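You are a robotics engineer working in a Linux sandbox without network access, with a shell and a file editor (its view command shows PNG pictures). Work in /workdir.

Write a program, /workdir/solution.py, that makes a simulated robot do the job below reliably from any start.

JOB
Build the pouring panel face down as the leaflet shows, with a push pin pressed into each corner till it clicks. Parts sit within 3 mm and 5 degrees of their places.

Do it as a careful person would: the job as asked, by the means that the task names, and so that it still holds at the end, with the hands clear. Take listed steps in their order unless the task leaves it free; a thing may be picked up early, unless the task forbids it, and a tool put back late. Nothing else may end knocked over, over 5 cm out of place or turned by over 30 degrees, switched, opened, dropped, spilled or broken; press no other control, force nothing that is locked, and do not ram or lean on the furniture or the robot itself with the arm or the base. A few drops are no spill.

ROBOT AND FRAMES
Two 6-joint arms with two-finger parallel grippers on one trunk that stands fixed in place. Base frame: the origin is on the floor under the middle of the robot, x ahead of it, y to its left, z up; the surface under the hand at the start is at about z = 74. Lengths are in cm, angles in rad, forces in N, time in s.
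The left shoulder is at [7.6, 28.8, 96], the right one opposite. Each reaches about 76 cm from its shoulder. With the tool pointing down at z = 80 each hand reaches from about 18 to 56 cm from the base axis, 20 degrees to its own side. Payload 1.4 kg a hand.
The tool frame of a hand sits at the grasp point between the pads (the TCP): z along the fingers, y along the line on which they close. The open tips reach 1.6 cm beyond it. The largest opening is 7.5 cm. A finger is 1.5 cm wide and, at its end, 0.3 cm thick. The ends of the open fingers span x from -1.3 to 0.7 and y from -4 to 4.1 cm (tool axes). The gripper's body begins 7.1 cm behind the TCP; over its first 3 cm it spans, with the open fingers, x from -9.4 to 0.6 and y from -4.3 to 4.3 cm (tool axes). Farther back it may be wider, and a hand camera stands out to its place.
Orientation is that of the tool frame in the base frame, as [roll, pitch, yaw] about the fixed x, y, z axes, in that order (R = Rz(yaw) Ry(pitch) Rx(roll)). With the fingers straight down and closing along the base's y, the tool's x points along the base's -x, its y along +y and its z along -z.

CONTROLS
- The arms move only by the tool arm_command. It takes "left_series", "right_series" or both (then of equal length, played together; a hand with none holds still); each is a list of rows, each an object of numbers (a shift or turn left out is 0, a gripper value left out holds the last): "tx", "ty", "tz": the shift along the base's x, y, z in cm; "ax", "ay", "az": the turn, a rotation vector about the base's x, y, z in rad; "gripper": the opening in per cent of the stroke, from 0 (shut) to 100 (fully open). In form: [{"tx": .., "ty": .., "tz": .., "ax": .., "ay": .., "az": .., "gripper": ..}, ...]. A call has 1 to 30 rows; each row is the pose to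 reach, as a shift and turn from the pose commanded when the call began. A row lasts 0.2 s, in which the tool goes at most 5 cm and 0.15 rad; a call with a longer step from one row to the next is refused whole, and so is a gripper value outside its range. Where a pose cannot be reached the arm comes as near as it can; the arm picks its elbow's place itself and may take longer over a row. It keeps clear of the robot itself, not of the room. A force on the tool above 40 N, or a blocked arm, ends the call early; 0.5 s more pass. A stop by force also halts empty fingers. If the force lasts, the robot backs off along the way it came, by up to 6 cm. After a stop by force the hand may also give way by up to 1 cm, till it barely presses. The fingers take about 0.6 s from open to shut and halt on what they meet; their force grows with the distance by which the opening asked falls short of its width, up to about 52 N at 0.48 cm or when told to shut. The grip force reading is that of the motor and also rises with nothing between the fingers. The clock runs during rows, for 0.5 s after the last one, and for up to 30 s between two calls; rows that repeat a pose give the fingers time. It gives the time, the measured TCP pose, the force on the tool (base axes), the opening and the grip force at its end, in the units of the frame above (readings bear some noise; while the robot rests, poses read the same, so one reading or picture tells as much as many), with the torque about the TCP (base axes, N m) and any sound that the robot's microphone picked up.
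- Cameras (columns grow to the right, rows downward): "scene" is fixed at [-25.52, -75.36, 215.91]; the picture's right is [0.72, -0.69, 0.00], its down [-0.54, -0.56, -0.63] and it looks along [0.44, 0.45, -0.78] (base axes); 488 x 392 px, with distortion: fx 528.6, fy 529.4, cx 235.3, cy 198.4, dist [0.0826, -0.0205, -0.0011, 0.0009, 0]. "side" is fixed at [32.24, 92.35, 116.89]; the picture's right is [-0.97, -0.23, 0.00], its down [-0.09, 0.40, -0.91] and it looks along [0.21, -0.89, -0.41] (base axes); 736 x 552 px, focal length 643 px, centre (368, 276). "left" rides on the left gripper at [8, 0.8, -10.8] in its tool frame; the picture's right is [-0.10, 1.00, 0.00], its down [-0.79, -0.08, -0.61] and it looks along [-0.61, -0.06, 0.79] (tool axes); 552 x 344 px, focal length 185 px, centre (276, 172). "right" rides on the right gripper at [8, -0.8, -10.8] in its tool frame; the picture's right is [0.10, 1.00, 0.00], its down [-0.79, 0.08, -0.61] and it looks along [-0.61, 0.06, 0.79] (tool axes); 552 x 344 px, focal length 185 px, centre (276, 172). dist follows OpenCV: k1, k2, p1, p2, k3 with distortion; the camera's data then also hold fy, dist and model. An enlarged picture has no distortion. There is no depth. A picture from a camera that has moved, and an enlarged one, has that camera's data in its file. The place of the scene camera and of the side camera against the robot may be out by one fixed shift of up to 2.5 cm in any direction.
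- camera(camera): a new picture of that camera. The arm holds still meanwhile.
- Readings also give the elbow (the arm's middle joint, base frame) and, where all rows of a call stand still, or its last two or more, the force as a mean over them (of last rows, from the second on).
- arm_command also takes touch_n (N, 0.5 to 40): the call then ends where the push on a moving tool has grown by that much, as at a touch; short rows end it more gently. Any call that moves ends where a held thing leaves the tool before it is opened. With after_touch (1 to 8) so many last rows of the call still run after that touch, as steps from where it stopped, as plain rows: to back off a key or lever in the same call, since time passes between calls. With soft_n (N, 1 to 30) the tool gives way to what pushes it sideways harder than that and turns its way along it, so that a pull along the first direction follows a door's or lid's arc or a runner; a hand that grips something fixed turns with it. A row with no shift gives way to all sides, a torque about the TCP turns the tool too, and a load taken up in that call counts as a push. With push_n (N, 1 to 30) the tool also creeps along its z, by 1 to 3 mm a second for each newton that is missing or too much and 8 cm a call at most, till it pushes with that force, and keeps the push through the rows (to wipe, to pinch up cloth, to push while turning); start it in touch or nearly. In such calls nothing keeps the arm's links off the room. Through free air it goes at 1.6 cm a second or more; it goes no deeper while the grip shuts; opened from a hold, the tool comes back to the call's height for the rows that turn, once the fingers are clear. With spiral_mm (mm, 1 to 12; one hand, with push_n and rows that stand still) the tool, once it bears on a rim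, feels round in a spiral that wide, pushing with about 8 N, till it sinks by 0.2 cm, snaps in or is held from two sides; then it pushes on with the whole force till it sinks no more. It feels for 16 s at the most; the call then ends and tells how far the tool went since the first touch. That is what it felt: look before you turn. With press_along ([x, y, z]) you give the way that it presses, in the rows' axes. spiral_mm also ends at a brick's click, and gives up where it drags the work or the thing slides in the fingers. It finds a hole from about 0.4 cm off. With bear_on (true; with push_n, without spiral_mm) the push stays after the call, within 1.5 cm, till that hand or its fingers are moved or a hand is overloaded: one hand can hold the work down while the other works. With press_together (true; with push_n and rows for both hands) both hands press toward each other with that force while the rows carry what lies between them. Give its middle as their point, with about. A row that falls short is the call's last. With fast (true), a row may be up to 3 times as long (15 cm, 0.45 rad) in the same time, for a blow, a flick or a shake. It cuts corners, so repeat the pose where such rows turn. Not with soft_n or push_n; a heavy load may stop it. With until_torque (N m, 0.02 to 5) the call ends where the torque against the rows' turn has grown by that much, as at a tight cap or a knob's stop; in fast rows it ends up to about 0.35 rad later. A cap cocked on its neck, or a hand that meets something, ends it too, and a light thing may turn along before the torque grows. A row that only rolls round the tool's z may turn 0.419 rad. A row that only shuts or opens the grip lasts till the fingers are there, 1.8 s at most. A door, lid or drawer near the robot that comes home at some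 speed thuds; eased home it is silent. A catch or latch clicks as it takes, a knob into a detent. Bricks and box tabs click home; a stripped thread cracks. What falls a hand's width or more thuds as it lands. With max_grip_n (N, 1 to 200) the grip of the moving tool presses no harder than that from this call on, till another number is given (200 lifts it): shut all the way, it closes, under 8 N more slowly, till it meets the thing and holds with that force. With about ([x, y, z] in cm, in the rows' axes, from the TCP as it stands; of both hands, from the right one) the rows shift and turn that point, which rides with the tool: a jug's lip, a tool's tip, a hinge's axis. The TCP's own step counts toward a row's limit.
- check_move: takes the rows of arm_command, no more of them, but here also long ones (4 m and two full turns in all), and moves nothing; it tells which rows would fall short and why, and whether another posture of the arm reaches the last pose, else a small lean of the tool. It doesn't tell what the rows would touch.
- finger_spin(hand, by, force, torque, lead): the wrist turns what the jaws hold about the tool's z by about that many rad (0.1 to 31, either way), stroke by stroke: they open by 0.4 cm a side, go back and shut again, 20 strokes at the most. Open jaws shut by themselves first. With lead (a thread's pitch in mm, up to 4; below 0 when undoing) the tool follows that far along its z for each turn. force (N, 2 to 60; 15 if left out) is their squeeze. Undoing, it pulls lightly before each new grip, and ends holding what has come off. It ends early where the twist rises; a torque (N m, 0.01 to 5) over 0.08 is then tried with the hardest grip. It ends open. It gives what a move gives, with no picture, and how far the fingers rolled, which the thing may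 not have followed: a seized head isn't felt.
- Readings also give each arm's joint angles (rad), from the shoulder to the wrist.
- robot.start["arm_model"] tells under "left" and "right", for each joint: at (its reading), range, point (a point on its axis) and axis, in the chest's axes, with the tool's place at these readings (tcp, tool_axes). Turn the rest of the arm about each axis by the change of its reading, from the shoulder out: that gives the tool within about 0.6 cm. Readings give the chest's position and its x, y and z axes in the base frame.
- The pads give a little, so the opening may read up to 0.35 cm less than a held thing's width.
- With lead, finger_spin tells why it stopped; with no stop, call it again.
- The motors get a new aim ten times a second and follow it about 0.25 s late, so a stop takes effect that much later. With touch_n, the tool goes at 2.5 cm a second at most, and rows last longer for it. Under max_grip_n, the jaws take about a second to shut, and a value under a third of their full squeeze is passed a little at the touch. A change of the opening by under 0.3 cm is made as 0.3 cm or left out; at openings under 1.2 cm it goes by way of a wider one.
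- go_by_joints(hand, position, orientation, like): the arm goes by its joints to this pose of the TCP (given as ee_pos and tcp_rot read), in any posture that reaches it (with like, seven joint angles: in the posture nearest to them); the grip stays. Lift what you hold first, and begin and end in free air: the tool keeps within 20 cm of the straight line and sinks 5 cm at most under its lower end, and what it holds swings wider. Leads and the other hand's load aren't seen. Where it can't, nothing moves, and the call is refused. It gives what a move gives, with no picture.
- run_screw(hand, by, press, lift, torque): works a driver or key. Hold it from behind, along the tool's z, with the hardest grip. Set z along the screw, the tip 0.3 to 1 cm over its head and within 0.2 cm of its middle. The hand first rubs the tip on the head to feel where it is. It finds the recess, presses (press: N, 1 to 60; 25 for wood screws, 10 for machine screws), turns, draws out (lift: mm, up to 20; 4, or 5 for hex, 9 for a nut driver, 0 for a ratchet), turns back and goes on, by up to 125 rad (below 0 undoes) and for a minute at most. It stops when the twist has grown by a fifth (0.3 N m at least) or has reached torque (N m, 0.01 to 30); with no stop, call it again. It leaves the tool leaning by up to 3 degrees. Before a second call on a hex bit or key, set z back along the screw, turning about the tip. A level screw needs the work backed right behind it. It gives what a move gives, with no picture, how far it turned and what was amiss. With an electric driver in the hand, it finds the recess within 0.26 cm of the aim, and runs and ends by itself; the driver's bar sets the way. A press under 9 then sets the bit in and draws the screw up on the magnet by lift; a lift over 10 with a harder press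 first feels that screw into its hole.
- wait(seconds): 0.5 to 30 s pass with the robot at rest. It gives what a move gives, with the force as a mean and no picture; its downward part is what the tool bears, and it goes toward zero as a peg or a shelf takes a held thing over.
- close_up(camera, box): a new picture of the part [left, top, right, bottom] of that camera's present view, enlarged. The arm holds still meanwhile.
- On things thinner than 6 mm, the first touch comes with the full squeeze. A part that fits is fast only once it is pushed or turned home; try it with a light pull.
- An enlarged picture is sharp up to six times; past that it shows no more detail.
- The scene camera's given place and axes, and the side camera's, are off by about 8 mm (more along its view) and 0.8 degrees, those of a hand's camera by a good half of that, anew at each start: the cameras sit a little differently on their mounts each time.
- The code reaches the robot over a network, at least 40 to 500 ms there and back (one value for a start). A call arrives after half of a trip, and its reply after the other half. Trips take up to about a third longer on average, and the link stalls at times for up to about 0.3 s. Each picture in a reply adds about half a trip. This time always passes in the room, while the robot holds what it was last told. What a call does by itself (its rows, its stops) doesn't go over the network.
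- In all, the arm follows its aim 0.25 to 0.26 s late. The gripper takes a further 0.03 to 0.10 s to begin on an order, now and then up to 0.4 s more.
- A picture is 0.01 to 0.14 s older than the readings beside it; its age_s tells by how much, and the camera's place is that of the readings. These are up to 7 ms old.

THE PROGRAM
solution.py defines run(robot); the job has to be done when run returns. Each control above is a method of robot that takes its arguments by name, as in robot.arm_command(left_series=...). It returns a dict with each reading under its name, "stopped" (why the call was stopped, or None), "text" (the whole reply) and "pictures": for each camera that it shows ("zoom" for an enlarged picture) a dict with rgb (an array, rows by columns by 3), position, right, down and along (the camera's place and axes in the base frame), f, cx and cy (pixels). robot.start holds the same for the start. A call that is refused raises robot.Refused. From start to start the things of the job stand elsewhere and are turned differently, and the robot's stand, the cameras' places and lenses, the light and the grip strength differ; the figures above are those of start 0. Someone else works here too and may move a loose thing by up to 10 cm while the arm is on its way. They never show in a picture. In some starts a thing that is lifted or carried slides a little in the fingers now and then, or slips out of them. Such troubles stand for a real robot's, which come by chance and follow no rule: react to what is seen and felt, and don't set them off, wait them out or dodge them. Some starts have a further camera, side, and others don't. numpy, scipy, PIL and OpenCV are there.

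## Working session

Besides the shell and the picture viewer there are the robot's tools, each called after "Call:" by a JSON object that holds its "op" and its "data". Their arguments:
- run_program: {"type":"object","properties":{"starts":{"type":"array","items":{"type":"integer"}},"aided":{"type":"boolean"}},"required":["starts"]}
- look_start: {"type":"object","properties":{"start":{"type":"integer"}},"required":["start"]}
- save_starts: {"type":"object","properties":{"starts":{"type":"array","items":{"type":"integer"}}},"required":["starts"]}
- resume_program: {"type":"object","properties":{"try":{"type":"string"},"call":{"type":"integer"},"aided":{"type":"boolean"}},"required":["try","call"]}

Start 0 reads:
clock: 0.0
left_ee_pos: [32.39, 8.18, 95.63]
left_tcp_rot: [3.131, 0.002, 3.14]
left_force: [-0.1, 0.0, -0.4]
left_ft_torque: [-0.01, 0.01, 0.02]
left_finger_gap: 7.49
left_finger_force: 0.0
left_joint angles: [0.62, 0.415, 0.0, 1.415, 1.316, 1.58, 0.62]
left_elbow: [16.31, 22.68, 120.2]
right_ee_pos: [31.93, -23.21, 95.71]
right_tcp_rot: [3.133, 0.003, 3.14]
right_force: [1.3, 0.1, 0.7]
right_ft_torque: [0.02, -0.01, 0.02]
right_finger_gap: 7.49
right_finger_force: 0.1
right_joint angles: [0.218, 0.147, 0.0, 1.759, 1.23, 1.564, 0.22]
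right_elbow: [11.72, -28.71, 122.1]
chest position: [0.01, 0.01, 96.0]
chest axes: [[1.0, -0.0004, 0.0], [0.0004, 1.0, 0.0], [0.0, 0.0, 1.0]]
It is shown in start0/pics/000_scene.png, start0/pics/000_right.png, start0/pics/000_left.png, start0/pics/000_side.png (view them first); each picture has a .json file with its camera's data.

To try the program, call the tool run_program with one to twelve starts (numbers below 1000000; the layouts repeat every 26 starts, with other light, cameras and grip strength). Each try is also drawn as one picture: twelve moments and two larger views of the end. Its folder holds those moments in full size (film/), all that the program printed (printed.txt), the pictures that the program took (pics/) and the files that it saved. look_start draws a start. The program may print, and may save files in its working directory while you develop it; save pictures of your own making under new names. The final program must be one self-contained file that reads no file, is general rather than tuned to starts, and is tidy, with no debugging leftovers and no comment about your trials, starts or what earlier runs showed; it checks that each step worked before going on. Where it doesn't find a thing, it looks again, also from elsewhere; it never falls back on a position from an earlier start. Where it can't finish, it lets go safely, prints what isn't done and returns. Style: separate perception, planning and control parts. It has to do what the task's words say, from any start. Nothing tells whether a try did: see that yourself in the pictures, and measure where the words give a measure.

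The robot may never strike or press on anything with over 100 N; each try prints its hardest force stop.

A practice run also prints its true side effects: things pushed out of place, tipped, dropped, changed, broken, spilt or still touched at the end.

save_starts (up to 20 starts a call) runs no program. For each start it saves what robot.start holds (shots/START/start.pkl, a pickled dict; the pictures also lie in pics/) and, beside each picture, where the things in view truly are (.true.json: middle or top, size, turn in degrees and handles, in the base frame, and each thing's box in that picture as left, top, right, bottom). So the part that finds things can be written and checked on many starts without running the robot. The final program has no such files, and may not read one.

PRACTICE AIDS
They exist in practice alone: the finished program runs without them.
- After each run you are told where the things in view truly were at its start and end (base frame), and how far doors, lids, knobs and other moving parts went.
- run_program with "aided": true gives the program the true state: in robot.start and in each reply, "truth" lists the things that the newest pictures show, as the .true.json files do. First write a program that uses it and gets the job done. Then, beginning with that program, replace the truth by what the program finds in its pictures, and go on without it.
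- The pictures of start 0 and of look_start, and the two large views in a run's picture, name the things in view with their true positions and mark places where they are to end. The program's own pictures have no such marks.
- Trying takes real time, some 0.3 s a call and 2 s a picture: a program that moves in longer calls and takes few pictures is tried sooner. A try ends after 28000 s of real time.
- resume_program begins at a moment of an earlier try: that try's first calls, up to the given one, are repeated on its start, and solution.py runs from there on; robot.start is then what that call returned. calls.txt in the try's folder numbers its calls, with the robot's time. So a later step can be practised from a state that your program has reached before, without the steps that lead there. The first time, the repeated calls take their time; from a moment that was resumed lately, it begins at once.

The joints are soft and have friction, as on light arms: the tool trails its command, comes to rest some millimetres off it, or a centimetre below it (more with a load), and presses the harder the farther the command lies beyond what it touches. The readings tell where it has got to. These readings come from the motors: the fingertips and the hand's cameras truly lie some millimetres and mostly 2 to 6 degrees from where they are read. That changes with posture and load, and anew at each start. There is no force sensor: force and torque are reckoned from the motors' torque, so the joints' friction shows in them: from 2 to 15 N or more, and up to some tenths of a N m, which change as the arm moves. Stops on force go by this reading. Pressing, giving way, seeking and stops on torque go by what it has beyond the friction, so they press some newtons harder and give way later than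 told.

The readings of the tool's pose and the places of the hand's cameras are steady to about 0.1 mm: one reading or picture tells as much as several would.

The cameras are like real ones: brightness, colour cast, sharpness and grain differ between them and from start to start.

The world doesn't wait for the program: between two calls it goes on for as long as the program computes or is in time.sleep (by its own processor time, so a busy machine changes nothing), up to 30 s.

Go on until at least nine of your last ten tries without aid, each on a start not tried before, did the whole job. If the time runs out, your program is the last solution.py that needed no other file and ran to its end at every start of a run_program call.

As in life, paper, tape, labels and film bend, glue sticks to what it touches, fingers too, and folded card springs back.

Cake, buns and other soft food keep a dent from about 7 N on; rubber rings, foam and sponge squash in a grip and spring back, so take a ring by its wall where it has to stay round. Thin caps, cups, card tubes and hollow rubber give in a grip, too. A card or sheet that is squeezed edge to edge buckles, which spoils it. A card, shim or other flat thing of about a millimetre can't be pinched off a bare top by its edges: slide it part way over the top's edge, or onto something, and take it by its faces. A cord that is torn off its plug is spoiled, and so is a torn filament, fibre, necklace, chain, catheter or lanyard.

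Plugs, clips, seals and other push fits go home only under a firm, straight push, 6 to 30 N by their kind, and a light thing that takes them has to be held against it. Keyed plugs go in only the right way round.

```bash
cd /workdir; ls -laR . | head -50; cat start0/pics/*.json; nproc; free -g; python3 -V; python3 -c "import cv2, scipy, numpy; print(cv2.__version__, scipy.__version__, numpy.__version__)"
```

```text
.:
total 16
drwxr-xr-x  4 agent agent 4096 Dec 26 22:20 .
drwxr-xr-x 22 root  root  4096 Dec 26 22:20 ..
drwxr-xr-x  2 agent agent 4096 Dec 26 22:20 pics
drwxr-xr-x  3 agent agent 4096 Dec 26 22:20 start0

./pics:
total 8
drwxr-xr-x 2 agent agent 4096 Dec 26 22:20 .
drwxr-xr-x 4 agent agent 4096 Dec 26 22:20 ..

./start0:
total 12
drwxr-xr-x 3 agent agent 4096 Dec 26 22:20 .
drwxr-xr-x 4 agent agent 4096 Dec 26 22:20 ..
drwxr-xr-x 2 agent agent 4096 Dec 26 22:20 pics

./start0/pics:
total 1460
drwxr-xr-x 2 agent agent   4096 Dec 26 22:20 .
drwxr-xr-x 3 agent agent   4096 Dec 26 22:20 ..
-rw-r--r-- 1 agent agent    195 Jan  1  1970 000_left.json
-rw-r--r-- 1 agent agent 298412 Jan  1  1970 000_left.png
-rw-r--r-- 1 agent agent    194 Jan  1  1970 000_right.json
-rw-r--r-- 1 agent agent 295886 Jan  1  1970 000_right.png
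-rw-r--r-- 1 agent agent    277 Jan  1  1970 000_scene.json
-rw-r--r-- 1 agent agent 315410 Jan  1  1970 000_scene.png
-rw-r--r-- 1 agent agent    194 Jan  1  1970 000_side.json
-rw-r--r-- 1 agent agent 549683 Jan  1  1970 000_side.png
{"position": [24.55, 8.91, 106.46], "right": [0.0988, 0.9951, 0.0082], "down": [0.7866, -0.0832, 0.6119], "along": [0.6095, -0.054, -0.7909], "f": 184.7, "cx": 276.0, "cy": 172.0, "age_s": 0.028}{"position": [23.87, -23.96, 106.48], "right": [-0.095, 0.9955, 0.0064], "down": [0.785, 0.071, 0.6154], "along": [0.6122, 0.0635, -0.7882], "f": 184.7, "cx": 276.0, "cy": 172.0, "age_s": 0.046}{"position": [-25.52, -75.36, 215.91], "right": [0.7217, -0.6922, 0.0], "down": [-0.5382, -0.5611, -0.6288], "along": [0.4353, 0.4538, -0.7775], "f": 528.6, "cx": 235.3, "cy": 198.4, "fy": 529.4, "dist": [0.0826, -0.0205, -0.0011, 0.0009, 0], "model": "radial", "age_s": 0.108}{"position": [32.24, 92.35, 116.89], "right": [-0.9737, -0.2279, 0.0], "down": [-0.0945, 0.4037, -0.91], "along": [0.2074, -0.886, -0.4146], "f": 643.4, "cx": 368.0, "cy": 276.0, "age_s": 0.084}2
               total        used        free      shared  buff/cache   available
Mem:               3           0           3           0           0           3
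Swap:              0           0           0
Python 3.13.15
4.12.0 1.16.1 2.3.5
```

View /workdir/start0/pics/000_scene.png

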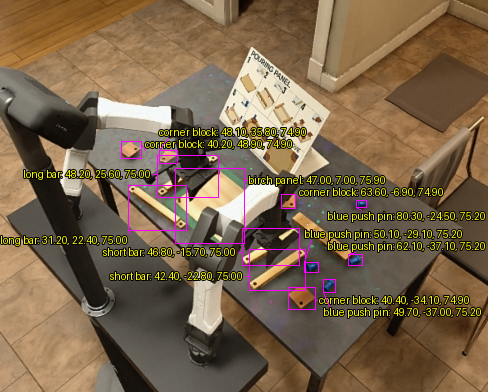

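View /workdir/start0/pics/000_right.png

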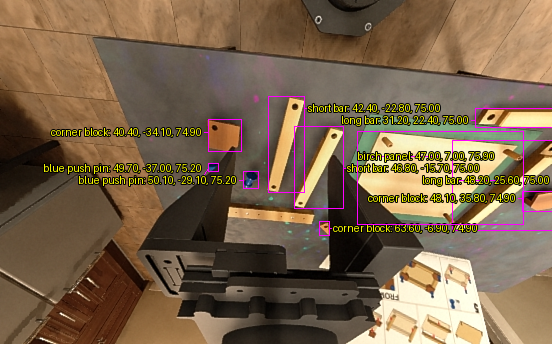

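View /workdir/start0/pics/000_left.png

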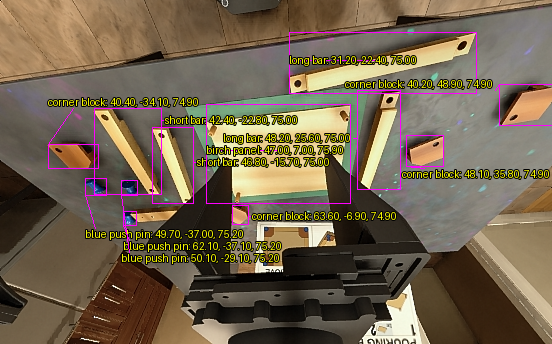

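View /workdir/start0/pics/000_side.png

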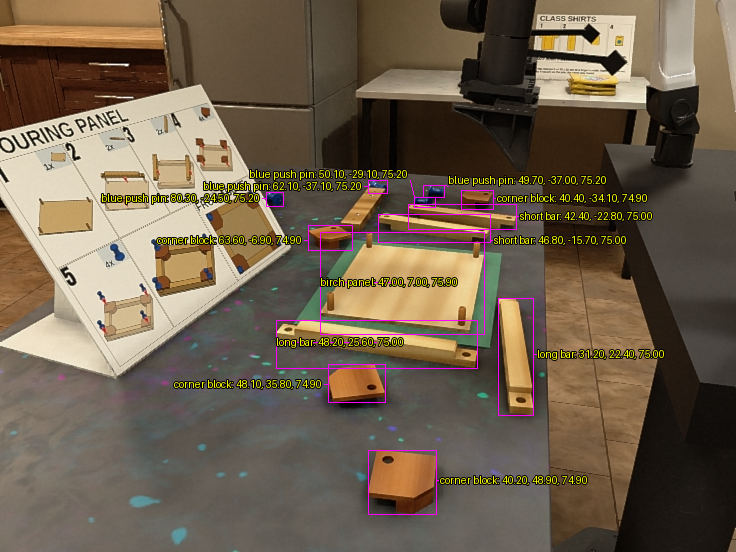

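Call:
{"op": "save_starts", "data": {"starts": [0,1,2,3,4,5,6,7,8,9,10,11,12]}}

```text
shots/0: start.pkl, pics/000_scene.true.json, pics/000_right.true.json, pics/000_left.true.json, pics/000_side.true.json
shots/1: start.pkl, pics/000_scene.true.json, pics/000_right.true.json, pics/000_left.true.json, pics/000_side.true.json
shots/2: start.pkl, pics/000_scene.true.json, pics/000_right.true.json, pics/000_left.true.json, pics/000_side.true.json
shots/3: start.pkl, pics/000_scene.true.json, pics/000_right.true.json, pics/000_left.true.json, pics/000_side.true.json
shots/4: start.pkl, pics/000_scene.true.json, pics/000_right.true.json, pics/000_left.true.json, pics/000_side.true.json
shots/5: start.pkl, pics/000_scene.true.json, pics/000_right.true.json, pics/000_left.true.json, pics/000_side.true.json
shots/6: start.pkl, pics/000_scene.true.json, pics/000_right.true.json, pics/000_left.true.json, pics/000_side.true.json
shots/7: start.pkl, pics/000_scene.true.json, pics/000_right.true.json, pics/000_left.true.json, pics/000_side.true.json
shots/8: start.pkl, pics/000_scene.true.json, pics/000_right.true.json, pics/000_left.true.json, pics/000_side.true.json
shots/9: start.pkl, pics/000_scene.true.json, pics/000_right.true.json, pics/000_left.true.json, pics/000_side.true.json
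shots/10: start.pkl, pics/000_scene.true.json, pics/000_right.true.json, pics/000_left.true.json, pics/000_side.true.json
shots/11: start.pkl, pics/000_scene.true.json, pics/000_right.true.json, pics/000_left.true.json, pics/000_side.true.json
shots/12: start.pkl, pics/000_scene.true.json, pics/000_right.true.json, pics/000_left.true.json, pics/000_side.true.json
```

Call:
{"op": "look_start", "data": {"start": 1}}

```text
clock: 0.0
left_ee_pos: [30.13, 39.66, 95.28]
left_tcp_rot: [3.135, -0.007, 3.141]
left_force: [0.2, -1.2, 0.8]
left_ft_torque: [0.0, 0.02, 0.01]
left_finger_gap: 7.49
left_finger_force: 0.1
left_joint angles: [-0.323, 0.12, 0.0, 1.806, 1.218, 1.58, -0.323]
left_elbow: [10.9, 31.62, 122.2]
right_ee_pos: [32.26, -22.74, 98.12]
right_tcp_rot: [3.135, 0.003, 3.14]
right_force: [-0.3, 0.4, -1.1]
right_ft_torque: [0.01, -0.03, -0.01]
right_finger_gap: 7.49
right_finger_force: 0.0
right_joint angles: [0.23, 0.159, 0.0, 1.648, 1.33, 1.566, 0.232]
right_elbow: [12.01, -28.61, 122.08]
chest position: [-0.01, 0.0, 95.99]
chest axes: [[1.0, -0.0004, 0.0], [0.0004, 1.0, 0.0], [0.0, 0.0, 1.0]]
pictures: runs/002_start1/pics/000_scene.png, runs/002_start1/pics/000_right.png, runs/002_start1/pics/000_left.png, runs/002_start1/pics/000_side.png
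```

```bash
cd /workdir; ls shots/0 shots/0/pics; cat shots/0/pics/000_scene.true.json; echo; python3 -c "
import pickle
d=pickle.load(open('shots/0/start.pkl','rb'))
for k,v in d.items():
    if k=='pictures':
        for c,p in v.items(): print(c,{kk:(vv.shape if kk=='rgb' else vv) for kk,vv in p.items()})
    else: print(k,repr(v))
"
```

```text
shots/0:
pics
start.pkl

shots/0/pics:
000_left.json
000_left.png
000_left.true.json
000_right.json
000_right.png
000_right.true.json
000_scene.json
000_scene.png
000_scene.true.json
000_side.json
000_side.png
000_side.true.json
{"time_s": 0.0, "things": [{"name": "long bar", "centre": [48.2, 25.6, 75.0], "size": [25.4, 2.4, 2.0], "yaw": -2.0, "tilt": 0, "foot_top_z": [74.0, 76.0], "box": [157, 155, 218, 197]}, {"name": "short bar", "centre": [46.8, -15.7, 75.0], "size": [20.3, 2.4, 2.0], "yaw": -10.0, "tilt": 0, "foot_top_z": [74.0, 76.0], "box": [242, 228, 299, 265]}, {"name": "long bar", "centre": [31.2, 22.4, 75.0], "size": [25.4, 2.4, 2.0], "yaw": -84.0, "tilt": 0, "foot_top_z": [74.0, 76.0], "box": [128, 185, 186, 230]}, {"name": "short bar", "centre": [42.4, -22.8, 75.0], "size": [20.3, 2.4, 2.0], "yaw": 173.0, "tilt": 0, "foot_top_z": [74.0, 76.0], "box": [249, 249, 305, 290]}, {"name": "corner block", "centre": [40.2, 48.9, 74.9], "size": [5.6, 5.6, 1.9], "yaw": -85.0, "tilt": 0, "foot_top_z": [74.0, 75.9], "box": [121, 141, 141, 158]}, {"name": "corner block", "centre": [48.1, 35.8, 74.9], "size": [5.6, 5.6, 1.9], "yaw": 115.0, "tilt": 0, "foot_top_z": [74.0, 75.9], "box": [159, 150, 177, 163]}, {"name": "corner block", "centre": [40.4, -34.1, 74.9], "size": [5.6, 5.6, 1.9], "yaw": 173.0, "tilt": 0, "foot_top_z": [74.0, 75.9], "box": [288, 287, 315, 309]}, {"name": "corner block", "centre": [63.6, -6.9, 74.9], "size":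 [5.6, 5.6, 1.9], "yaw": -136.0, "tilt": 0, "foot_top_z": [74.0, 75.9], "box": [281, 194, 295, 208]}, {"name": "blue push pin", "centre": [80.3, -24.5, 75.2], "size": [2.6, 2.6, 4.3], "yaw": 36.0, "tilt": 95, "foot_top_z": [73.4, 76.9], "box": [356, 200, 366, 207]}, {"name": "blue push pin", "centre": [49.7, -37.0, 75.2], "size": [2.6, 2.6, 4.3], "yaw": -102.0, "tilt": 95, "foot_top_z": [73.4, 76.9], "box": [323, 279, 335, 292]}, {"name": "blue push pin", "centre": [62.1, -37.1, 75.2], "size": [2.6, 2.6, 4.3], "yaw": -127.0, "tilt": 95, "foot_top_z": [73.4, 76.9], "box": [348, 254, 362, 265]}, {"name": "blue push pin", "centre": [50.1, -29.1, 75.2], "size": [2.6, 2.6, 4.3], "yaw": -92.0, "tilt": 95, "foot_top_z": [73.4, 76.9], "box": [304, 262, 318, 272]}, {"name": "birch panel", "centre": [47.0, 7.0, 75.9], "size": [25.4, 20.3, 3.1], "yaw": -90.0, "tilt": 0, "foot_top_z": [74.3, 77.4], "box": [175, 168, 244, 243]}]}
stopped None
text 'clock: 0.0\nleft_ee_pos: [32.39, 8.18, 95.63]\nleft_tcp_rot: [3.131, 0.002, 3.14]\nleft_force: [-0.1, 0.0, -0.4]\nleft_ft_torque: [-0.01, 0.01, 0.02]\nleft_finger_gap: 7.49\nleft_finger_force: 0.0\nleft_joint angles: [0.62, 0.415, 0.0, 1.415, 1.316, 1.58, 0.62]\nleft_elbow: [16.31, 22.68, 120.2]\nright_ee_pos: [31.93, -23.21, 95.71]\nright_tcp_rot: [3.133, 0.003, 3.14]\nright_force: [1.3, 0.1, 0.7]\nright_ft_torque: [0.02, -0.01, 0.02]\nright_finger_gap: 7.49\nright_finger_force: 0.1\nright_joint angles: [0.218, 0.147, 0.0, 1.759, 1.23, 1.564, 0.22]\nright_elbow: [11.72, -28.71, 122.1]\nchest position: [0.01, 0.01, 96.0]\nchest axes: [[1.0, -0.0004, 0.0], [0.0004, 1.0, 0.0], [0.0, 0.0, 1.0]]'
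clock 0.0
left_ee_pos [32.39, 8.18, 95.63]
left_tcp_rot [3.131, 0.002, 3.14]
left_force [-0.1, 0.0, -0.4]
left_ft_torque [-0.01, 0.01, 0.02]
left_finger_gap 7.49
left_finger_force 0.0
left_joint angles [0.62, 0.415, 0.0, 1.415, 1.316, 1.58, 0.62]
left_elbow [16.31, 22.68, 120.2]
right_ee_pos [31.93, -23.21, 95.71]
right_tcp_rot [3.133, 0.003, 3.14]
right_force [1.3, 0.1, 0.7]
right_ft_torque [0.02, -0.01, 0.02]
right_finger_gap 7.49
right_finger_force 0.1
right_joint angles [0.218, 0.147, 0.0, 1.759, 1.23, 1.564, 0.22]
right_elbow [11.72, -28.71, 122.1]
chest position [0.01, 0.01, 96.0]
chest axes [[1.0, -0.0004, 0.0], [0.0004, 1.0, 0.0], [0.0, 0.0, 1.0]]
scene {'position': array([-25.52, -75.36, 215.91]), 'right': array([ 0.7217, -0.6922,  0.    ]), 'down': array([-0.5382, -0.5611, -0.6288]), 'along': array([ 0.4353,  0.4538, -0.7775]), 'f': 528.6, 'cx': 235.3, 'cy': 198.4, 'fy': 529.4, 'dist': array([ 0.0826, -0.0205, -0.0011,  0.0009,  0.    ]), 'model': 'radial', 'age_s': 0.108, 'rgb': (392, 488, 3)}
right {'position': array([ 23.87, -23.96, 106.48]), 'right': array([-0.095 ,  0.9955,  0.0064]), 'down': array([0.785 , 0.071 , 0.6154]), 'along': array([ 0.6122,  0.0635, -0.7882]), 'f': 184.7, 'cx': 276.0, 'cy': 172.0, 'age_s': 0.046, 'rgb': (344, 552, 3)}
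left {'position': array([ 24.55,   8.91, 106.46]), 'right': array([0.0988, 0.9951, 0.0082]), 'down': array([ 0.7866, -0.0832,  0.6119]), 'along': array([ 0.6095, -0.054 , -0.7909]), 'f': 184.7, 'cx': 276.0, 'cy': 172.0, 'age_s': 0.028, 'rgb': (344, 552, 3)}
side {'position': array([ 32.24,  92.35, 116.89]), 'right': array([-0.9737, -0.2279,  0.    ]), 'down': array([-0.0945,  0.4037, -0.91  ]), 'along': array([ 0.2074, -0.886 , -0.4146]), 'f': 643.4, 'cx': 368.0, 'cy': 276.0, 'age_s': 0.084, 'rgb': (552, 736, 3)}
arm_model {'left': {'at': [0.61942, 0.41504, 0.0, 1.41476, 1.3165, 1.57917, 0.61872], 'range': [[-2.58309, 3.01942], [-1.53589, 2.05949], [0.0, 0.0], [0.03491, 3.05433], [-1.53589, 1.53589], [0.03491, 3.10669], [-2.05949, 2.05949]], 'point': [[6.0, 30.0, -4.09], [7.63, 28.84, 0.0], [7.63, 28.84, 0.0], [16.29, 22.66, 24.16], [36.83, 8.02, 23.68], [40.02, 5.75, 16.27], [36.81, 8.07, 12.75]], 'axis': [[0.0, 0.0, -1.0], [0.5805, 0.8142, 0.0], [0.0, 0.0, 0.0], [0.5805, 0.8142, 0.0], [0.5805, 0.8142, 0.0], [0.8142, -0.5805, -0.0047], [-0.0011, -0.0096, 1.0]], 'slides': [False, False, False, False, False, False, False], 'tcp': [32.42, 8.2, -0.35], 'tool_axes': [[-1.0, 0.0006, -0.0011], [0.0006, 1.0, 0.0096], [0.0011, 0.0096, -1.0]]}, 'right': {'at': [0.21764, 0.14591, 0.0, 1.75947, 1.23046, 1.56382, 0.21921], 'range': [[-2.58309, 3.01942], [-1.53589, 2.05949], [0.0, 0.0], [0.03491, 3.05433], [-1.53589, 1.53589], [0.03491, 3.10669], [-2.05949, 2.05949]], 'point': [[6.0, -30.0, -4.09], [7.95, -29.57, 0.0], [7.95, -29.57, 0.0], [11.7, -28.74, 26.12], [36.22, -23.31, 23.74], [40.12, -22.45, 16.37], [36.27, -23.28, 12.81]], 'axis': [[0.0, 0.0, 1.0], [-0.216, 0.9764, 0.0], [0.0, 0.0, 0.0], [-0.216, 0.9764, 0.0], [-0.216, 0.9764, 0.0], [-0.9764, -0.216, -0.0059], [0.0042, 0.0081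, -1.0]], 'slides': [False, False, False, False, False, False, False], 'tcp': [31.93, -23.16, -0.3], 'tool_axes': [[-1.0, 0.0016, -0.0042], [0.0015, 1.0, 0.0081], [0.0042, 0.0081, -1.0]]}}
```

Call:
{"op": "save_starts", "data": {"starts": [13,14,15,16,17,18,19,20,21,22,23,24,25]}}

```text
shots/13: start.pkl, pics/000_scene.true.json, pics/000_right.true.json, pics/000_left.true.json, pics/000_side.true.json
shots/14: start.pkl, pics/000_scene.true.json, pics/000_right.true.json, pics/000_left.true.json, pics/000_side.true.json
shots/15: start.pkl, pics/000_scene.true.json, pics/000_right.true.json, pics/000_left.true.json, pics/000_side.true.json
shots/16: start.pkl, pics/000_scene.true.json, pics/000_right.true.json, pics/000_left.true.json, pics/000_side.true.json
shots/17: start.pkl, pics/000_scene.true.json, pics/000_right.true.json, pics/000_left.true.json, pics/000_side.true.json
shots/18: start.pkl, pics/000_scene.true.json, pics/000_right.true.json, pics/000_left.true.json, pics/000_side.true.json
shots/19: start.pkl, pics/000_scene.true.json, pics/000_right.true.json, pics/000_left.true.json, pics/000_side.true.json
shots/20: start.pkl, pics/000_scene.true.json, pics/000_right.true.json, pics/000_left.true.json, pics/000_side.true.json
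shots/21: start.pkl, pics/000_scene.true.json, pics/000_right.true.json, pics/000_left.true.json, pics/000_side.true.json
shots/22: start.pkl, pics/000_scene.true.json, pics/000_right.true.json, pics/000_left.true.json, pics/000_side.true.json
shots/23: start.pkl, pics/000_scene.true.json, pics/000_right.true.json, pics/000_left.true.json, pics/000_side.true.json
shots/24: start.pkl, pics/000_scene.true.json, pics/000_right.true.json, pics/000_left.true.json, pics/000_side.true.json
shots/25: start.pkl, pics/000_scene.true.json, pics/000_right.true.json, pics/000_left.true.json, pics/000_side.true.json
```

View /workdir/runs/002_start1/pics/000_side.png

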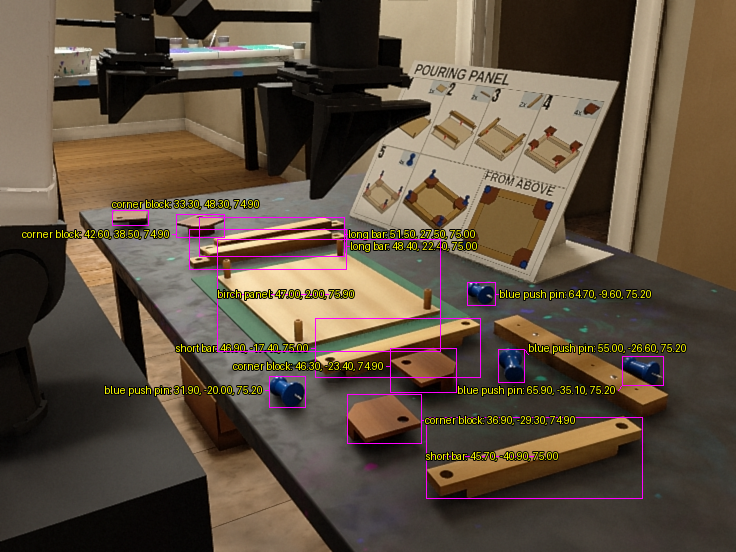

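View /workdir/runs/002_start1/pics/000_scene.png

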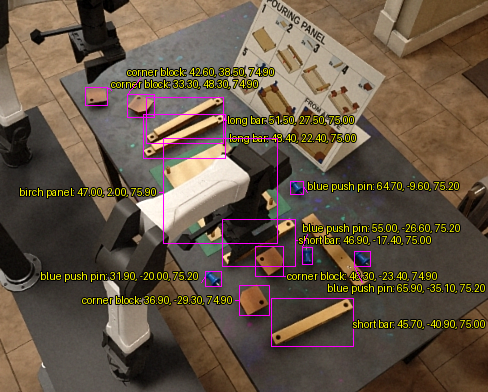

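```bash
cd /workdir; cat > /workdir/lay.py <<'E'
import json,glob,pickle
for s in range(26):
    T={}
    for f in glob.glob(f'shots/{s}/pics/*.true.json'):
        for t in json.load(open(f))['things']:
            T[(t['name'],tuple(t['centre']))]=t
    d=pickle.load(open(f'shots/{s}/start.pkl','rb'))
    print('==',s,list(d['pictures']),d['left_ee_pos'],d['right_ee_pos'],d['chest position'],d['pictures']['scene']['position'],d['pictures']['scene']['rgb'].shape, d['pictures']['left']['rgb'].shape,d['pictures']['left']['f'], d['pictures'].get('side',{}).get('position'))
    import itertools
    for n,g in itertools.groupby(sorted(T.items()),key=lambda k:k[0][0]):
        g=[x[1] for x in g]
        print('   ',n,g[0]['size'],' '.join(f"({t['centre'][0]},{t['centre'][1]},{t['centre'][2]};{t['yaw']:.0f},{t['tilt']})" for t in g))
E
python3 lay.py
```

```text
== 0 ['scene', 'right', 'left', 'side'] [32.39, 8.18, 95.63] [31.93, -23.21, 95.71] [0.01, 0.01, 96.0] [-25.52 -75.36 215.91] (392, 488, 3) (344, 552, 3) 184.7 [ 32.24  92.35 116.89]
    birch panel [25.4, 20.3, 3.1] (47.0,7.0,75.9;-90,0)
    blue push pin [2.6, 2.6, 4.3] (49.7,-37.0,75.2;-102,95) (50.1,-29.1,75.2;-92,95) (62.1,-37.1,75.2;-127,95) (80.3,-24.5,75.2;36,95)
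    corner block [5.6, 5.6, 1.9] (40.2,48.9,74.9;-85,0) (40.4,-34.1,74.9;173,0) (48.1,35.8,74.9;115,0) (63.6,-6.9,74.9;-136,0)
    long bar [25.4, 2.4, 2.0] (31.2,22.4,75.0;-84,0) (48.2,25.6,75.0;-2,0)
    short bar [20.3, 2.4, 2.0] (42.4,-22.8,75.0;173,0) (46.8,-15.7,75.0;-10,0)
== 1 ['scene', 'right', 'left', 'side'] [30.13, 39.66, 95.28] [32.26, -22.74, 98.12] [-0.01, 0.0, 95.99] [  6.52 -66.32 195.27] (392, 488, 3) (344, 552, 3) 184.7 [  4.92 -80.82 113.7 ]
    birch panel [25.4, 20.3, 3.1] (47.0,2.0,75.9;-90,0)
    blue push pin [2.6, 2.6, 4.3] (31.9,-20.0,75.2;172,95) (55.0,-26.6,75.2;-48,95) (64.7,-9.6,75.2;160,95) (65.9,-35.1,75.2;6,95)
    corner block [5.6, 5.6, 1.9] (33.3,48.3,74.9;162,0) (36.9,-29.3,74.9;-94,0) (42.6,38.5,74.9;29,0) (46.3,-23.4,74.9;91,0)
    long bar [25.4, 2.4, 2.0] (48.4,22.4,75.0;-1,0) (51.5,27.5,75.0;4,0)
    short bar [20.3, 2.4, 2.0] (45.7,-40.9,75.0;173,0) (46.9,-17.4,75.0;0,0)
== 2 ['scene', 'right', 'left', 'side'] [31.65, 10.65, 95.62] [32.49, -22.3, 95.66] [-0.01, -0.0, 95.98] [ 96.49 -32.09 166.57] (392, 488, 3) (344, 552, 3) 184.7 [ 27.25 102.73 113.16]
    birch panel [25.4, 20.3, 3.1] (47.0,7.0,75.9;-90,0)
    blue push pin [2.6, 2.6, 4.3] (58.4,-38.5,75.2;-99,95) (63.9,-2.4,75.2;150,95) (71.1,-16.2,75.2;-154,95) (72.2,-22.4,75.2;-144,95)
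    corner block [5.6, 5.6, 1.9] (33.6,-28.7,74.9;109,0) (43.6,54.8,74.9;65,0) (61.6,40.9,74.9;-149,0) (65.9,-42.2,74.9;102,0)
    long bar [25.4, 2.4, 2.0] (44.1,32.9,75.0;3,0) (51.4,27.4,75.0;4,0)
    short bar [20.3, 2.4, 2.0] (43.9,-14.9,75.0;0,0) (47.9,-32.2,75.0;64,0)
== 3 ['scene', 'right', 'left', 'side'] [37.75, 22.24, 95.73] [28.14, -43.56, 100.52] [0.0, -0.01, 96.0] [ 36.71  94.7  143.29] (392, 488, 3) (344, 552, 3) 184.7 [-20.12 128.59 111.98]
    birch panel [25.4, 20.3, 3.1] (47.0,17.0,75.9;-90,0)
    blue push pin [2.6, 2.6, 4.3] (39.5,-24.9,75.2;146,95) (50.8,-21.4,75.2;-67,95) (66.0,19.6,75.2;145,95) (68.4,-21.0,75.2;-72,95)
    corner block [5.6, 5.6, 1.9] (31.4,30.9,74.9;-123,0) (33.6,61.1,74.9;40,0) (58.6,-30.4,74.9;6,0) (69.7,-4.2,74.9;-180,0)
    long bar [25.4, 2.4, 2.0] (43.0,47.0,75.0;6,0) (47.0,37.5,75.0;0,0)
    short bar [20.3, 2.4, 2.0] (29.6,3.4,75.0;98,0) (47.7,-7.9,75.0;24,0)
== 4 ['scene', 'right', 'left', 'side'] [31.62, 10.4, 95.76] [32.84, -21.8, 95.66] [-0.01, 0.02, 96.0] [ 28.02  92.89 136.75] (392, 488, 3) (344, 552, 3) 184.7 [-17.06 163.53 134.44]
    birch panel [25.4, 20.3, 3.1] (42.0,12.0,75.9;-90,0)
    blue push pin [2.6, 2.6, 4.3] (37.8,-6.6,75.2;-104,95) (53.5,-23.0,75.4;163,102) (56.7,-2.4,75.2;166,95) (69.8,-22.9,75.2;-9,95)
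    corner block [5.6, 5.6, 1.9] (29.3,56.9,74.9;-168,0) (41.8,-28.8,74.9;16,0) (52.6,-33.5,74.9;76,0) (56.4,50.3,74.9;140,0)
    long bar [25.4, 2.4, 2.0] (39.5,32.9,75.0;-1,0) (47.7,40.0,75.0;-168,0)
    short bar [20.3, 2.4, 2.0] (40.1,-9.3,75.0;-4,0) (41.1,-15.1,75.0;1,0)
== 5 ['scene', 'right', 'left', 'side'] [32.97, 21.46, 97.84] [29.55, -40.63, 95.36] [0.0, 0.01, 96.0] [  5.44  92.52 148.94] (392, 488, 3) (344, 552, 3) 184.7 [-59.91 208.98 155.75]
    birch panel [25.4, 20.3, 3.1] (42.0,17.0,75.9;-90,0)
    blue push pin [2.6, 2.6, 4.3] (45.0,-27.9,75.2;-143,95) (50.9,-12.1,75.2;169,95) (61.0,18.9,75.2;15,95) (62.8,0.9,75.2;-147,95)
    corner block [5.6, 5.6, 1.9] (35.6,-17.8,74.9;-165,0) (37.1,39.8,74.9;-66,0) (44.0,61.9,74.9;126,0) (45.4,-11.8,74.9;158,0)
    long bar [25.4, 2.4, 2.0] (34.0,60.4,75.0;76,0) (56.7,43.8,75.0;-84,0)
    short bar [20.3, 2.4, 2.0] (28.6,-16.7,75.0;-90,0) (34.2,-1.5,75.0;2,0)
== 6 ['scene', 'right', 'left', 'side'] [30.62, 24.79, 101.39] [30.86, -37.93, 95.39] [0.01, 0.0, 96.0] [-11.15 124.93 159.33] (392, 488, 3) (344, 552, 3) 184.7 [ 64.49 -71.69 124.18]
    birch panel [25.4, 20.3, 3.1] (37.0,17.0,75.9;-90,0)
    blue push pin [2.6, 2.6, 4.3] (55.1,-22.0,75.2;26,95) (55.8,15.7,75.2;120,95) (56.4,3.8,75.2;71,95) (60.4,-13.9,75.2;-166,95)
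    corner block [5.6, 5.6, 1.9] (22.4,37.9,74.9;79,0) (29.3,-6.5,74.9;-178,0) (47.3,-28.0,74.9;61,0) (57.1,59.2,74.9;114,0)
    long bar [25.4, 2.4, 2.0] (31.6,60.3,75.0;78,0) (44.9,38.4,75.0;-23,0)
    panel leaflet [42.0, 19.3, 26.5] (71.7,19.2,87.3;-86,0)
    short bar [20.3, 2.4, 2.0] (32.7,-29.9,75.0;147,0) (40.7,-10.2,75.0;61,0)
== 7 ['scene', 'right', 'left', 'side'] [25.54, 9.16, 100.9] [30.58, -13.52, 95.71] [0.0, -0.02, 95.98] [ 69.79 -39.55 161.6 ] (392, 488, 3) (344, 552, 3) 184.7 [ 21.25 -78.28 106.52]
    birch panel [25.4, 20.3, 3.1] (37.0,12.0,75.9;-90,0)
    blue push pin [2.6, 2.6, 4.3] (40.3,-4.4,75.3;-38,89) (52.2,12.4,75.2;-137,95) (55.9,-17.5,75.2;-120,95) (57.0,1.9,75.2;-94,95)
    corner block [5.6, 5.6, 1.9] (24.2,-21.0,74.9;-94,0) (29.5,54.5,74.9;65,0) (37.6,-31.3,74.9;-41,0) (39.5,54.9,74.9;-14,0)
    long bar [25.4, 2.4, 2.0] (37.5,42.7,75.0;-11,0) (40.6,32.5,75.0;-177,0)
    short bar [20.3, 2.4, 2.0] (32.9,-9.5,75.0;1,0) (34.5,-14.8,75.0;-1,0)
== 8 ['scene', 'right', 'left', 'side'] [30.31, 13.88, 95.72] [29.96, -14.44, 102.0] [0.01, 0.0, 96.01] [113.76  48.9  142.68] (392, 488, 3) (344, 552, 3) 184.7 [ 10.98 -76.91 111.13]
    birch panel [25.4, 20.3, 3.1] (42.0,12.0,75.9;-90,0)
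    blue push pin [2.6, 2.6, 4.3] (25.1,-2.6,75.2;-126,95) (26.1,-8.5,75.2;76,95) (45.2,-34.8,75.2;178,95) (63.2,-22.3,75.2;9,95)
    corner block [5.6, 5.6, 1.9] (29.0,-34.1,74.9;-101,0) (41.3,43.1,74.9;-98,0) (50.0,-10.0,74.9;-95,0) (61.5,44.6,74.9;57,0)
    long bar [25.4, 2.4, 2.0] (24.0,44.7,75.0;-86,0) (50.2,34.1,75.0;-2,0)
    short bar [20.3, 2.4, 2.0] (41.9,-16.9,75.0;-1,0) (60.3,9.4,75.0;-95,0)
== 9 ['scene', 'right', 'left', 'side'] [28.33, 43.22, 95.42] [34.17, -19.61, 95.66] [-0.0, 0.01, 96.01] [ 17.53  82.65 192.01] (392, 488, 3) (344, 552, 3) 184.7 [  -9.54 -109.8   118.1 ]
    birch panel [25.4, 20.3, 3.1] (47.0,7.0,75.9;-90,0)
    blue push pin [2.6, 2.6, 4.3] (30.9,-13.4,75.2;-169,95) (66.9,-2.5,75.2;-8,95) (68.7,-25.7,75.2;-101,95) (76.8,-21.1,75.2;-26,95)
    corner block [5.6, 5.6, 1.9] (34.0,-40.9,74.9;101,0) (42.8,-31.0,74.9;75,0) (44.0,40.2,74.9;158,0) (57.0,41.5,74.9;160,0)
    long bar [25.4, 2.4, 2.0] (33.0,39.9,75.0;-95,0) (57.8,28.4,75.0;14,0)
    short bar [20.3, 2.4, 2.0] (45.1,-12.1,75.0;-1,0) (45.6,-22.4,75.0;5,0)
== 10 ['scene', 'right', 'left', 'side'] [33.23, 21.29, 98.44] [27.25, -44.95, 95.48] [0.01, 0.02, 96.0] [ 18.48 -45.45 166.74] (392, 488, 3) (344, 552, 3) 184.7 [1.0000e-02 7.9180e+01 1.1538e+02]
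    birch panel [25.4, 20.3, 3.1] (47.0,12.0,75.9;-90,0)
    blue push pin [2.6, 2.6, 4.3] (51.3,-12.5,75.2;-45,95) (58.5,-10.2,75.4;119,102) (61.9,5.0,75.2;55,95) (63.9,14.4,75.2;152,95)
    corner block [5.6, 5.6, 1.9] (35.2,-23.1,74.9;142,0) (41.4,44.5,74.9;34,0) (53.4,44.0,74.9;33,0) (56.3,-37.2,74.9;-102,0)
    long bar [25.4, 2.4, 2.0] (46.7,37.1,75.0;2,0) (47.8,32.3,75.0;2,0)
    short bar [20.3, 2.4, 2.0] (44.4,-5.8,75.0;8,0) (71.3,-18.9,75.0;122,0)
== 11 ['scene', 'right', 'left', 'side'] [28.7, 43.0, 95.54] [33.12, -21.54, 95.7] [0.01, 0.0, 96.01] [-22.12 -79.31 221.6 ] (392, 488, 3) (344, 552, 3) 184.7 [  5.44 -74.34 117.52]
    birch panel [25.4, 20.3, 3.1] (37.0,12.0,75.9;-90,0)
    blue push pin [2.6, 2.6, 4.3] (45.8,-35.8,75.2;-154,95) (54.2,12.1,75.2;175,95) (55.4,-27.5,75.2;-121,95) (59.4,-10.0,75.2;-79,95)
    corner block [5.6, 5.6, 1.9] (30.1,51.0,74.9;-61,0) (43.5,-21.9,74.9;77,0) (46.8,48.0,74.9;64,0) (65.2,-19.9,74.9;-164,0)
    long bar [25.4, 2.4, 2.0] (32.8,39.1,75.0;-11,0) (43.5,31.9,75.0;-2,0)
    short bar [20.3, 2.4, 2.0] (26.1,-24.4,75.0;-128,0) (34.1,-9.2,75.0;170,0)
== 12 ['scene', 'right', 'left', 'side'] [29.97, 14.98, 99.61] [27.33, -45.25, 95.49] [0.0, 0.0, 96.01] [110.51   1.63 177.1 ] (392, 488, 3) (344, 552, 3) 184.7 [  1.77 138.89 122.48]
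    birch panel [25.4, 20.3, 3.1] (47.0,17.0,75.9;-90,0)
    blue push pin [2.6, 2.6, 4.3] (31.9,-18.0,75.2;-165,95) (65.6,-8.0,75.2;1,95) (68.0,2.3,75.2;-166,95) (77.6,-16.7,75.2;-40,95)
    corner block [5.6, 5.6, 1.9] (45.6,66.3,74.9;-144,0) (47.1,36.3,74.9;170,0) (49.0,-21.7,74.9;134,0) (50.8,-11.6,74.9;170,0)
    long bar [25.4, 2.4, 2.0] (45.6,43.5,75.0;-4,0) (59.2,52.2,75.0;3,0)
    short bar [20.3, 2.4, 2.0] (42.0,-2.3,75.0;19,0) (56.1,-33.9,75.0;-150,0)
== 13 ['scene', 'right', 'left', 'side'] [34.52, 26.56, 95.63] [26.09, -7.64, 100.81] [0.01, -0.01, 96.0] [-22.15 147.87 189.02] (392, 488, 3) (344, 552, 3) 184.7 [ -4.71 140.7  120.86]
    birch panel [25.4, 20.3, 3.1] (47.0,17.0,75.9;-90,0)
    blue push pin [2.6, 2.6, 4.3] (46.0,-27.9,75.2;-75,95) (61.9,-28.2,75.2;-58,95) (64.6,23.8,75.2;-107,95) (74.3,-7.0,75.2;44,95)
    corner block [5.6, 5.6, 1.9] (36.5,-23.8,74.9;-98,0) (42.2,49.6,74.9;-84,0) (54.1,48.2,74.9;-32,0) (66.8,12.3,74.9;-99,0)
    long bar [25.4, 2.4, 2.0] (49.0,36.5,75.0;177,0) (64.7,55.9,75.0;-78,0)
    short bar [20.3, 2.4, 2.0] (40.3,-10.3,75.0;0,0) (46.5,-3.3,75.0;5,0)
== 14 ['scene', 'right', 'left', 'side'] [32.12, 8.86, 95.66] [31.79, -23.29, 95.67] [0.01, 0.02, 96.0] [ 95.79 -55.   146.72] (392, 488, 3) (344, 552, 3) 184.7 [ 16.53  88.81 116.76]
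    birch panel [25.4, 20.3, 3.1] (47.0,7.0,75.9;-90,0)
    blue push pin [2.6, 2.6, 4.3] (52.1,-25.9,75.2;-36,95) (54.3,-41.6,75.2;-110,95) (65.2,-10.5,75.2;-131,95) (73.2,-26.2,75.2;-5,95)
    corner block [5.6, 5.6, 1.9] (33.8,44.5,74.9;-125,0) (41.3,-29.2,74.9;-93,0) (48.2,48.3,74.9;-136,0) (77.2,-13.9,74.9;55,0)
    long bar [25.4, 2.4, 2.0] (50.1,27.7,75.0;-1,0) (50.7,34.5,75.0;7,0)
    short bar [20.3, 2.4, 2.0] (42.6,-18.8,75.0;-5,0) (44.7,-13.5,75.0;-2,0)
== 15 ['scene', 'right', 'left', 'side'] [29.02, 41.3, 95.23] [28.37, -17.59, 99.67] [-0.0, -0.02, 96.01] [ 18.47 -73.39 146.4 ] (392, 488, 3) (344, 552, 3) 184.7 [  -9.56 -115.86  116.89]
    birch panel [25.4, 20.3, 3.1] (42.0,7.0,75.9;-90,0)
    blue push pin [2.6, 2.6, 4.3] (40.6,-26.1,75.2;148,95) (50.0,-26.1,75.2;-120,95) (58.0,-11.0,75.2;-50,95) (61.3,0.0,75.2;164,95)
    corner block [5.6, 5.6, 1.9] (28.0,-28.7,74.9;-21,0) (38.0,56.2,74.9;-105,0) (38.2,-15.5,74.9;-117,0) (60.2,15.5,74.9;26,0)
    long bar [25.4, 2.4, 2.0] (36.6,40.8,75.0;2,0) (49.2,29.9,75.0;-24,0)
    short bar [20.3, 2.4, 2.0] (27.2,-12.6,75.0;99,0) (62.8,-32.7,75.0;70,0)
== 16 ['scene', 'right', 'left', 'side'] [32.48, 8.2, 95.7] [21.57, -50.68, 100.73] [-0.0, 0.01, 96.03] [102.62   3.99 167.95] (392, 488, 3) (344, 552, 3) 184.7 [-17.64 116.67 113.18]
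    birch panel [25.4, 20.3, 3.1] (42.0,7.0,75.9;-90,0)
    blue push pin [2.6, 2.6, 4.3] (52.6,-26.4,75.2;75,95) (54.7,-9.9,75.2;-97,95) (56.3,-46.2,75.2;-54,95) (66.2,-30.5,75.2;-134,95)
    corner block [5.6, 5.6, 1.9] (34.2,47.8,74.9;55,0) (40.1,-33.0,74.9;46,0) (44.2,34.8,74.9;-97,0) (51.8,-39.1,74.9;6,0)
    long bar [25.4, 2.4, 2.0] (42.1,26.5,75.0;-179,0) (62.8,16.6,75.0;-92,0)
    short bar [20.3, 2.4, 2.0] (37.2,-13.1,75.0;-11,0) (39.5,-25.3,75.0;2,0)
== 17 ['scene', 'right', 'left', 'side'] [26.93, 4.96, 95.7] [21.04, -51.13, 95.76] [0.01, -0.01, 95.98] [ 32.52  85.56 139.64] (392, 488, 3) (344, 552, 3) 184.7 [-31.58 147.65 141.08]
    birch panel [25.4, 20.3, 3.1] (52.0,2.0,75.9;-90,0)
    blue push pin [2.6, 2.6, 4.3] (36.3,-23.1,75.2;118,95) (42.9,-38.1,75.2;-144,95) (67.3,-5.2,75.2;-16,95) (78.7,-30.1,75.2;154,95)
    corner block [5.6, 5.6, 1.9] (42.9,47.8,74.9;-74,0) (54.8,-41.7,74.9;-15,0) (55.5,37.2,74.9;-11,0) (75.4,-42.9,74.9;78,0)
    long bar [25.4, 2.4, 2.0] (46.5,21.6,75.0;168,0) (59.1,29.5,75.0;6,0)
    short bar [20.3, 2.4, 2.0] (44.5,-17.4,75.0;-3,0) (50.9,-28.3,75.0;-14,0)
== 18 ['scene', 'right', 'left', 'side'] [30.55, 13.14, 100.77] [32.68, -22.03, 95.68] [-0.01, 0.01, 96.0] [  2.77  86.38 142.65] (392, 488, 3) (344, 552, 3) 184.7 [  15.38 -111.59  118.21]
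    birch panel [25.4, 20.3, 3.1] (42.0,12.0,75.9;-90,0)
    blue push pin [2.6, 2.6, 4.3] (25.5,-10.1,75.2;-159,95) (34.2,-15.6,75.2;-110,95) (55.7,-32.6,75.2;-118,95) (61.0,1.9,75.2;-134,95)
    corner block [5.6, 5.6, 1.9] (36.6,-22.9,74.9;-78,0) (38.2,39.8,74.9;27,0) (38.9,60.1,74.9;83,0) (47.4,-16.9,74.9;77,0)
    long bar [25.4, 2.4, 2.0] (53.3,46.4,75.0;-130,0) (60.7,18.8,75.0;-97,0)
    short bar [20.3, 2.4, 2.0] (40.0,-32.7,75.0;177,0) (41.0,-8.9,75.0;-1,0)
== 19 ['scene', 'right', 'left', 'side'] [26.55, 45.85, 98.16] [25.98, -46.86, 98.68] [-0.0, 0.01, 95.99] [ 40.33  95.88 150.66] (392, 488, 3) (344, 552, 3) 184.7 [ 85.24 -77.52 130.74]
    birch panel [25.4, 20.3, 3.1] (52.0,17.0,75.9;-90,0)
    blue push pin [2.6, 2.6, 4.3] (47.2,-22.4,75.2;-80,95) (51.6,-30.3,75.2;-70,95) (56.9,-16.3,75.2;-21,95) (75.6,-10.5,75.2;-73,95)
    corner block [5.6, 5.6, 1.9] (43.5,65.1,74.9;112,0) (44.2,-14.4,74.9;171,0) (65.8,55.4,74.9;35,0) (73.0,2.7,74.9;168,0)
    long bar [25.4, 2.4, 2.0] (56.0,45.0,75.0;-4,0) (59.3,36.0,75.0;10,0)
    short bar [20.3, 2.4, 2.0] (37.0,-21.6,75.0;93,0) (50.3,-5.2,75.0;-7,0)
== 20 ['scene', 'right', 'left', 'side'] [25.9, 46.31, 100.12] [32.88, -51.94, 95.67] [0.0, -0.0, 96.0] [ 20.84  64.83 163.82] (392, 488, 3) (344, 552, 3) 184.7 [ -49.8  -133.98  142.58]
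    blue push pin [2.6, 2.6, 4.3] (42.0,-37.5,75.2;-137,95) (55.9,-28.1,75.2;-103,95) (59.0,-41.7,75.2;-51,95) (66.6,13.4,75.2;1,95)
    corner block [5.6, 5.6, 1.9] (39.0,-26.5,74.9;88,0) (44.5,47.5,74.9;25,0) (53.9,51.7,74.9;38,0) (76.8,-25.3,74.9;89,0)
    long bar [25.4, 2.4, 2.0] (47.6,28.4,75.0;-9,0) (58.4,36.6,75.0;175,0)
    short bar [20.3, 2.4, 2.0] (47.3,-13.9,75.0;1,0) (50.6,-19.4,75.0;5,0)
== 21 ['scene', 'right', 'left', 'side'] [32.47, 7.45, 95.81] [33.51, -20.75, 95.68] [-0.02, 0.01, 96.01] [ 24.24  88.41 142.55] (392, 488, 3) (344, 552, 3) 184.7 [ -5.54 170.57 120.55]
    birch panel [25.4, 20.3, 3.1] (47.0,7.0,75.9;-90,0)
    blue push pin [2.6, 2.6, 4.3] (43.2,-33.4,75.2;-85,95) (45.9,-26.0,75.2;-158,95) (67.6,-20.4,75.2;-22,95) (68.3,-28.5,75.2;169,95)
    corner block [5.6, 5.6, 1.9] (34.0,-28.6,74.9;-93,0) (37.5,36.2,74.9;55,0) (55.4,-37.7,74.9;28,0) (61.9,34.3,74.9;64,0)
    long bar [25.4, 2.4, 2.0] (42.2,28.3,75.0;-2,0) (53.2,45.1,75.0;91,0)
    short bar [20.3, 2.4, 2.0] (30.8,-7.5,75.0;89,0) (46.7,-16.1,75.0;154,0)
== 22 ['scene', 'right', 'left', 'side'] [28.17, 43.75, 95.53] [37.36, -27.01, 95.7] [0.0, -0.0, 96.02] [ 16.24  58.71 167.12] (392, 488, 3) (344, 552, 3) 184.7 [  11.07 -204.32  137.58]
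    birch panel [25.4, 20.3, 3.1] (52.0,7.0,75.9;-90,0)
    blue push pin [2.6, 2.6, 4.3] (36.4,-27.2,75.2;146,95) (41.3,-39.4,75.2;173,95) (52.8,-39.0,75.2;-56,95) (67.5,-9.8,75.2;-125,95)
    corner block [5.6, 5.6, 1.9] (46.3,-29.4,74.9;-89,0) (51.8,54.6,74.9;-104,0) (56.3,45.6,74.9;-172,0) (74.7,-24.9,74.9;-143,0)
    long bar [25.4, 2.4, 2.0] (43.1,43.8,75.0;-84,0) (63.5,29.9,75.0;177,0)
    short bar [20.3, 2.4, 2.0] (46.3,-12.4,75.0;169,0) (48.2,-20.9,75.0;-1,0)
== 23 ['scene', 'right', 'left', 'side'] [27.42, 0.76, 95.78] [28.6, -27.17, 95.64] [0.0, 0.0, 96.0] [-19.72  60.19 197.39] (392, 488, 3) (344, 552, 3) 184.7 [-8.0000e-02 -1.2440e+02  1.1439e+02]
    birch panel [25.4, 20.3, 3.1] (47.0,2.0,75.9;-90,0)
    blue push pin [2.6, 2.6, 4.3] (33.9,-32.4,75.2;-156,95) (34.4,-42.2,75.2;-106,95) (65.3,-1.4,75.2;112,95) (65.6,-20.6,75.2;-47,95)
    corner block [5.6, 5.6, 1.9] (44.4,32.9,74.9;147,0) (58.7,-49.4,74.9;-78,0) (65.4,37.3,74.9;-124,0) (71.1,-35.2,74.9;-98,0)
    long bar [25.4, 2.4, 2.0] (40.7,49.7,75.0;28,0) (43.3,21.1,75.0;1,0)
    short bar [20.3, 2.4, 2.0] (30.8,-14.0,75.0;91,0) (49.5,-31.5,75.0;18,0)
== 24 ['scene', 'right', 'left', 'side'] [31.67, 10.25, 95.72] [31.84, -23.26, 95.72] [-0.0, 0.0, 96.01] [ 93.63 -42.8  160.24] (392, 488, 3) (344, 552, 3) 184.7 [ 11.51  89.44 111.52]
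    birch panel [25.4, 20.3, 3.1] (42.0,2.0,75.9;-90,0)
    blue push pin [2.6, 2.6, 4.3] (28.3,-20.1,75.2;173,95) (38.7,-35.6,75.2;-112,95) (61.5,0.3,75.2;135,95) (72.1,-26.8,75.2;51,95)
    corner block [5.6, 5.6, 1.9] (27.2,33.3,74.9;78,0) (29.9,-42.9,74.9;28,0) (32.8,45.1,74.9;13,0) (39.4,-47.0,74.9;88,0)
    long bar [25.4, 2.4, 2.0] (24.2,14.8,75.0;-94,0) (52.5,25.6,75.0;-164,0)
    short bar [20.3, 2.4, 2.0] (41.9,-24.9,75.0;180,0) (42.3,-19.2,75.0;2,0)
== 25 ['scene', 'right', 'left', 'side'] [28.02, 43.69, 95.37] [30.36, -13.8, 100.17] [-0.0, 0.01, 96.01] [   1.03 -104.68  162.48] (392, 488, 3) (344, 552, 3) 184.7 [ -5.44 128.28 115.8 ]
    birch panel [25.4, 20.3, 3.1] (47.0,12.0,75.9;-90,0)
    blue push pin [2.6, 2.6, 4.3] (56.7,-39.4,75.2;-62,95) (64.5,-27.3,75.2;168,95) (64.8,13.1,75.2;-173,95) (66.7,3.6,75.2;124,95)
    corner block [5.6, 5.6, 1.9] (44.7,-10.2,74.9;-151,0) (51.8,-20.1,74.9;-110,0) (64.5,27.6,74.9;-113,0) (69.4,44.6,74.9;39,0)
    long bar [25.4, 2.4, 2.0] (30.4,28.3,75.0;98,0) (47.8,39.0,75.0;163,0)
    short bar [20.3, 2.4, 2.0] (30.8,-3.5,75.0;75,0) (36.4,-30.7,75.0;-83,0)
```

```bash
cd /workdir; cat > solution.py <<'E'
import numpy as np
def run(robot):
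    print(robot.start['text'])
    for cam,box in [('side',[340,50,630,290]),('side',[370,110,500,200]),('side',[460,110,610,220]),('side',[350,140,480,240]),('side',[460,170,580,280]),
                    ('side',[180,200,480,380]),('side',[330,330,480,450]),('side',[450,270,680,420]),('side',[420,400,660,510]),('side',[250,360,330,420]),('side',[180,205,280,290]),('scene',[230,0,400,180])]:
        r=robot.close_up(camera=cam,box=box)
        print(r['text'], {k:(v.shape if k=='rgb' else v) for k,v in r['pictures']['zoom'].items()})
E
```

```text
(no output)
```

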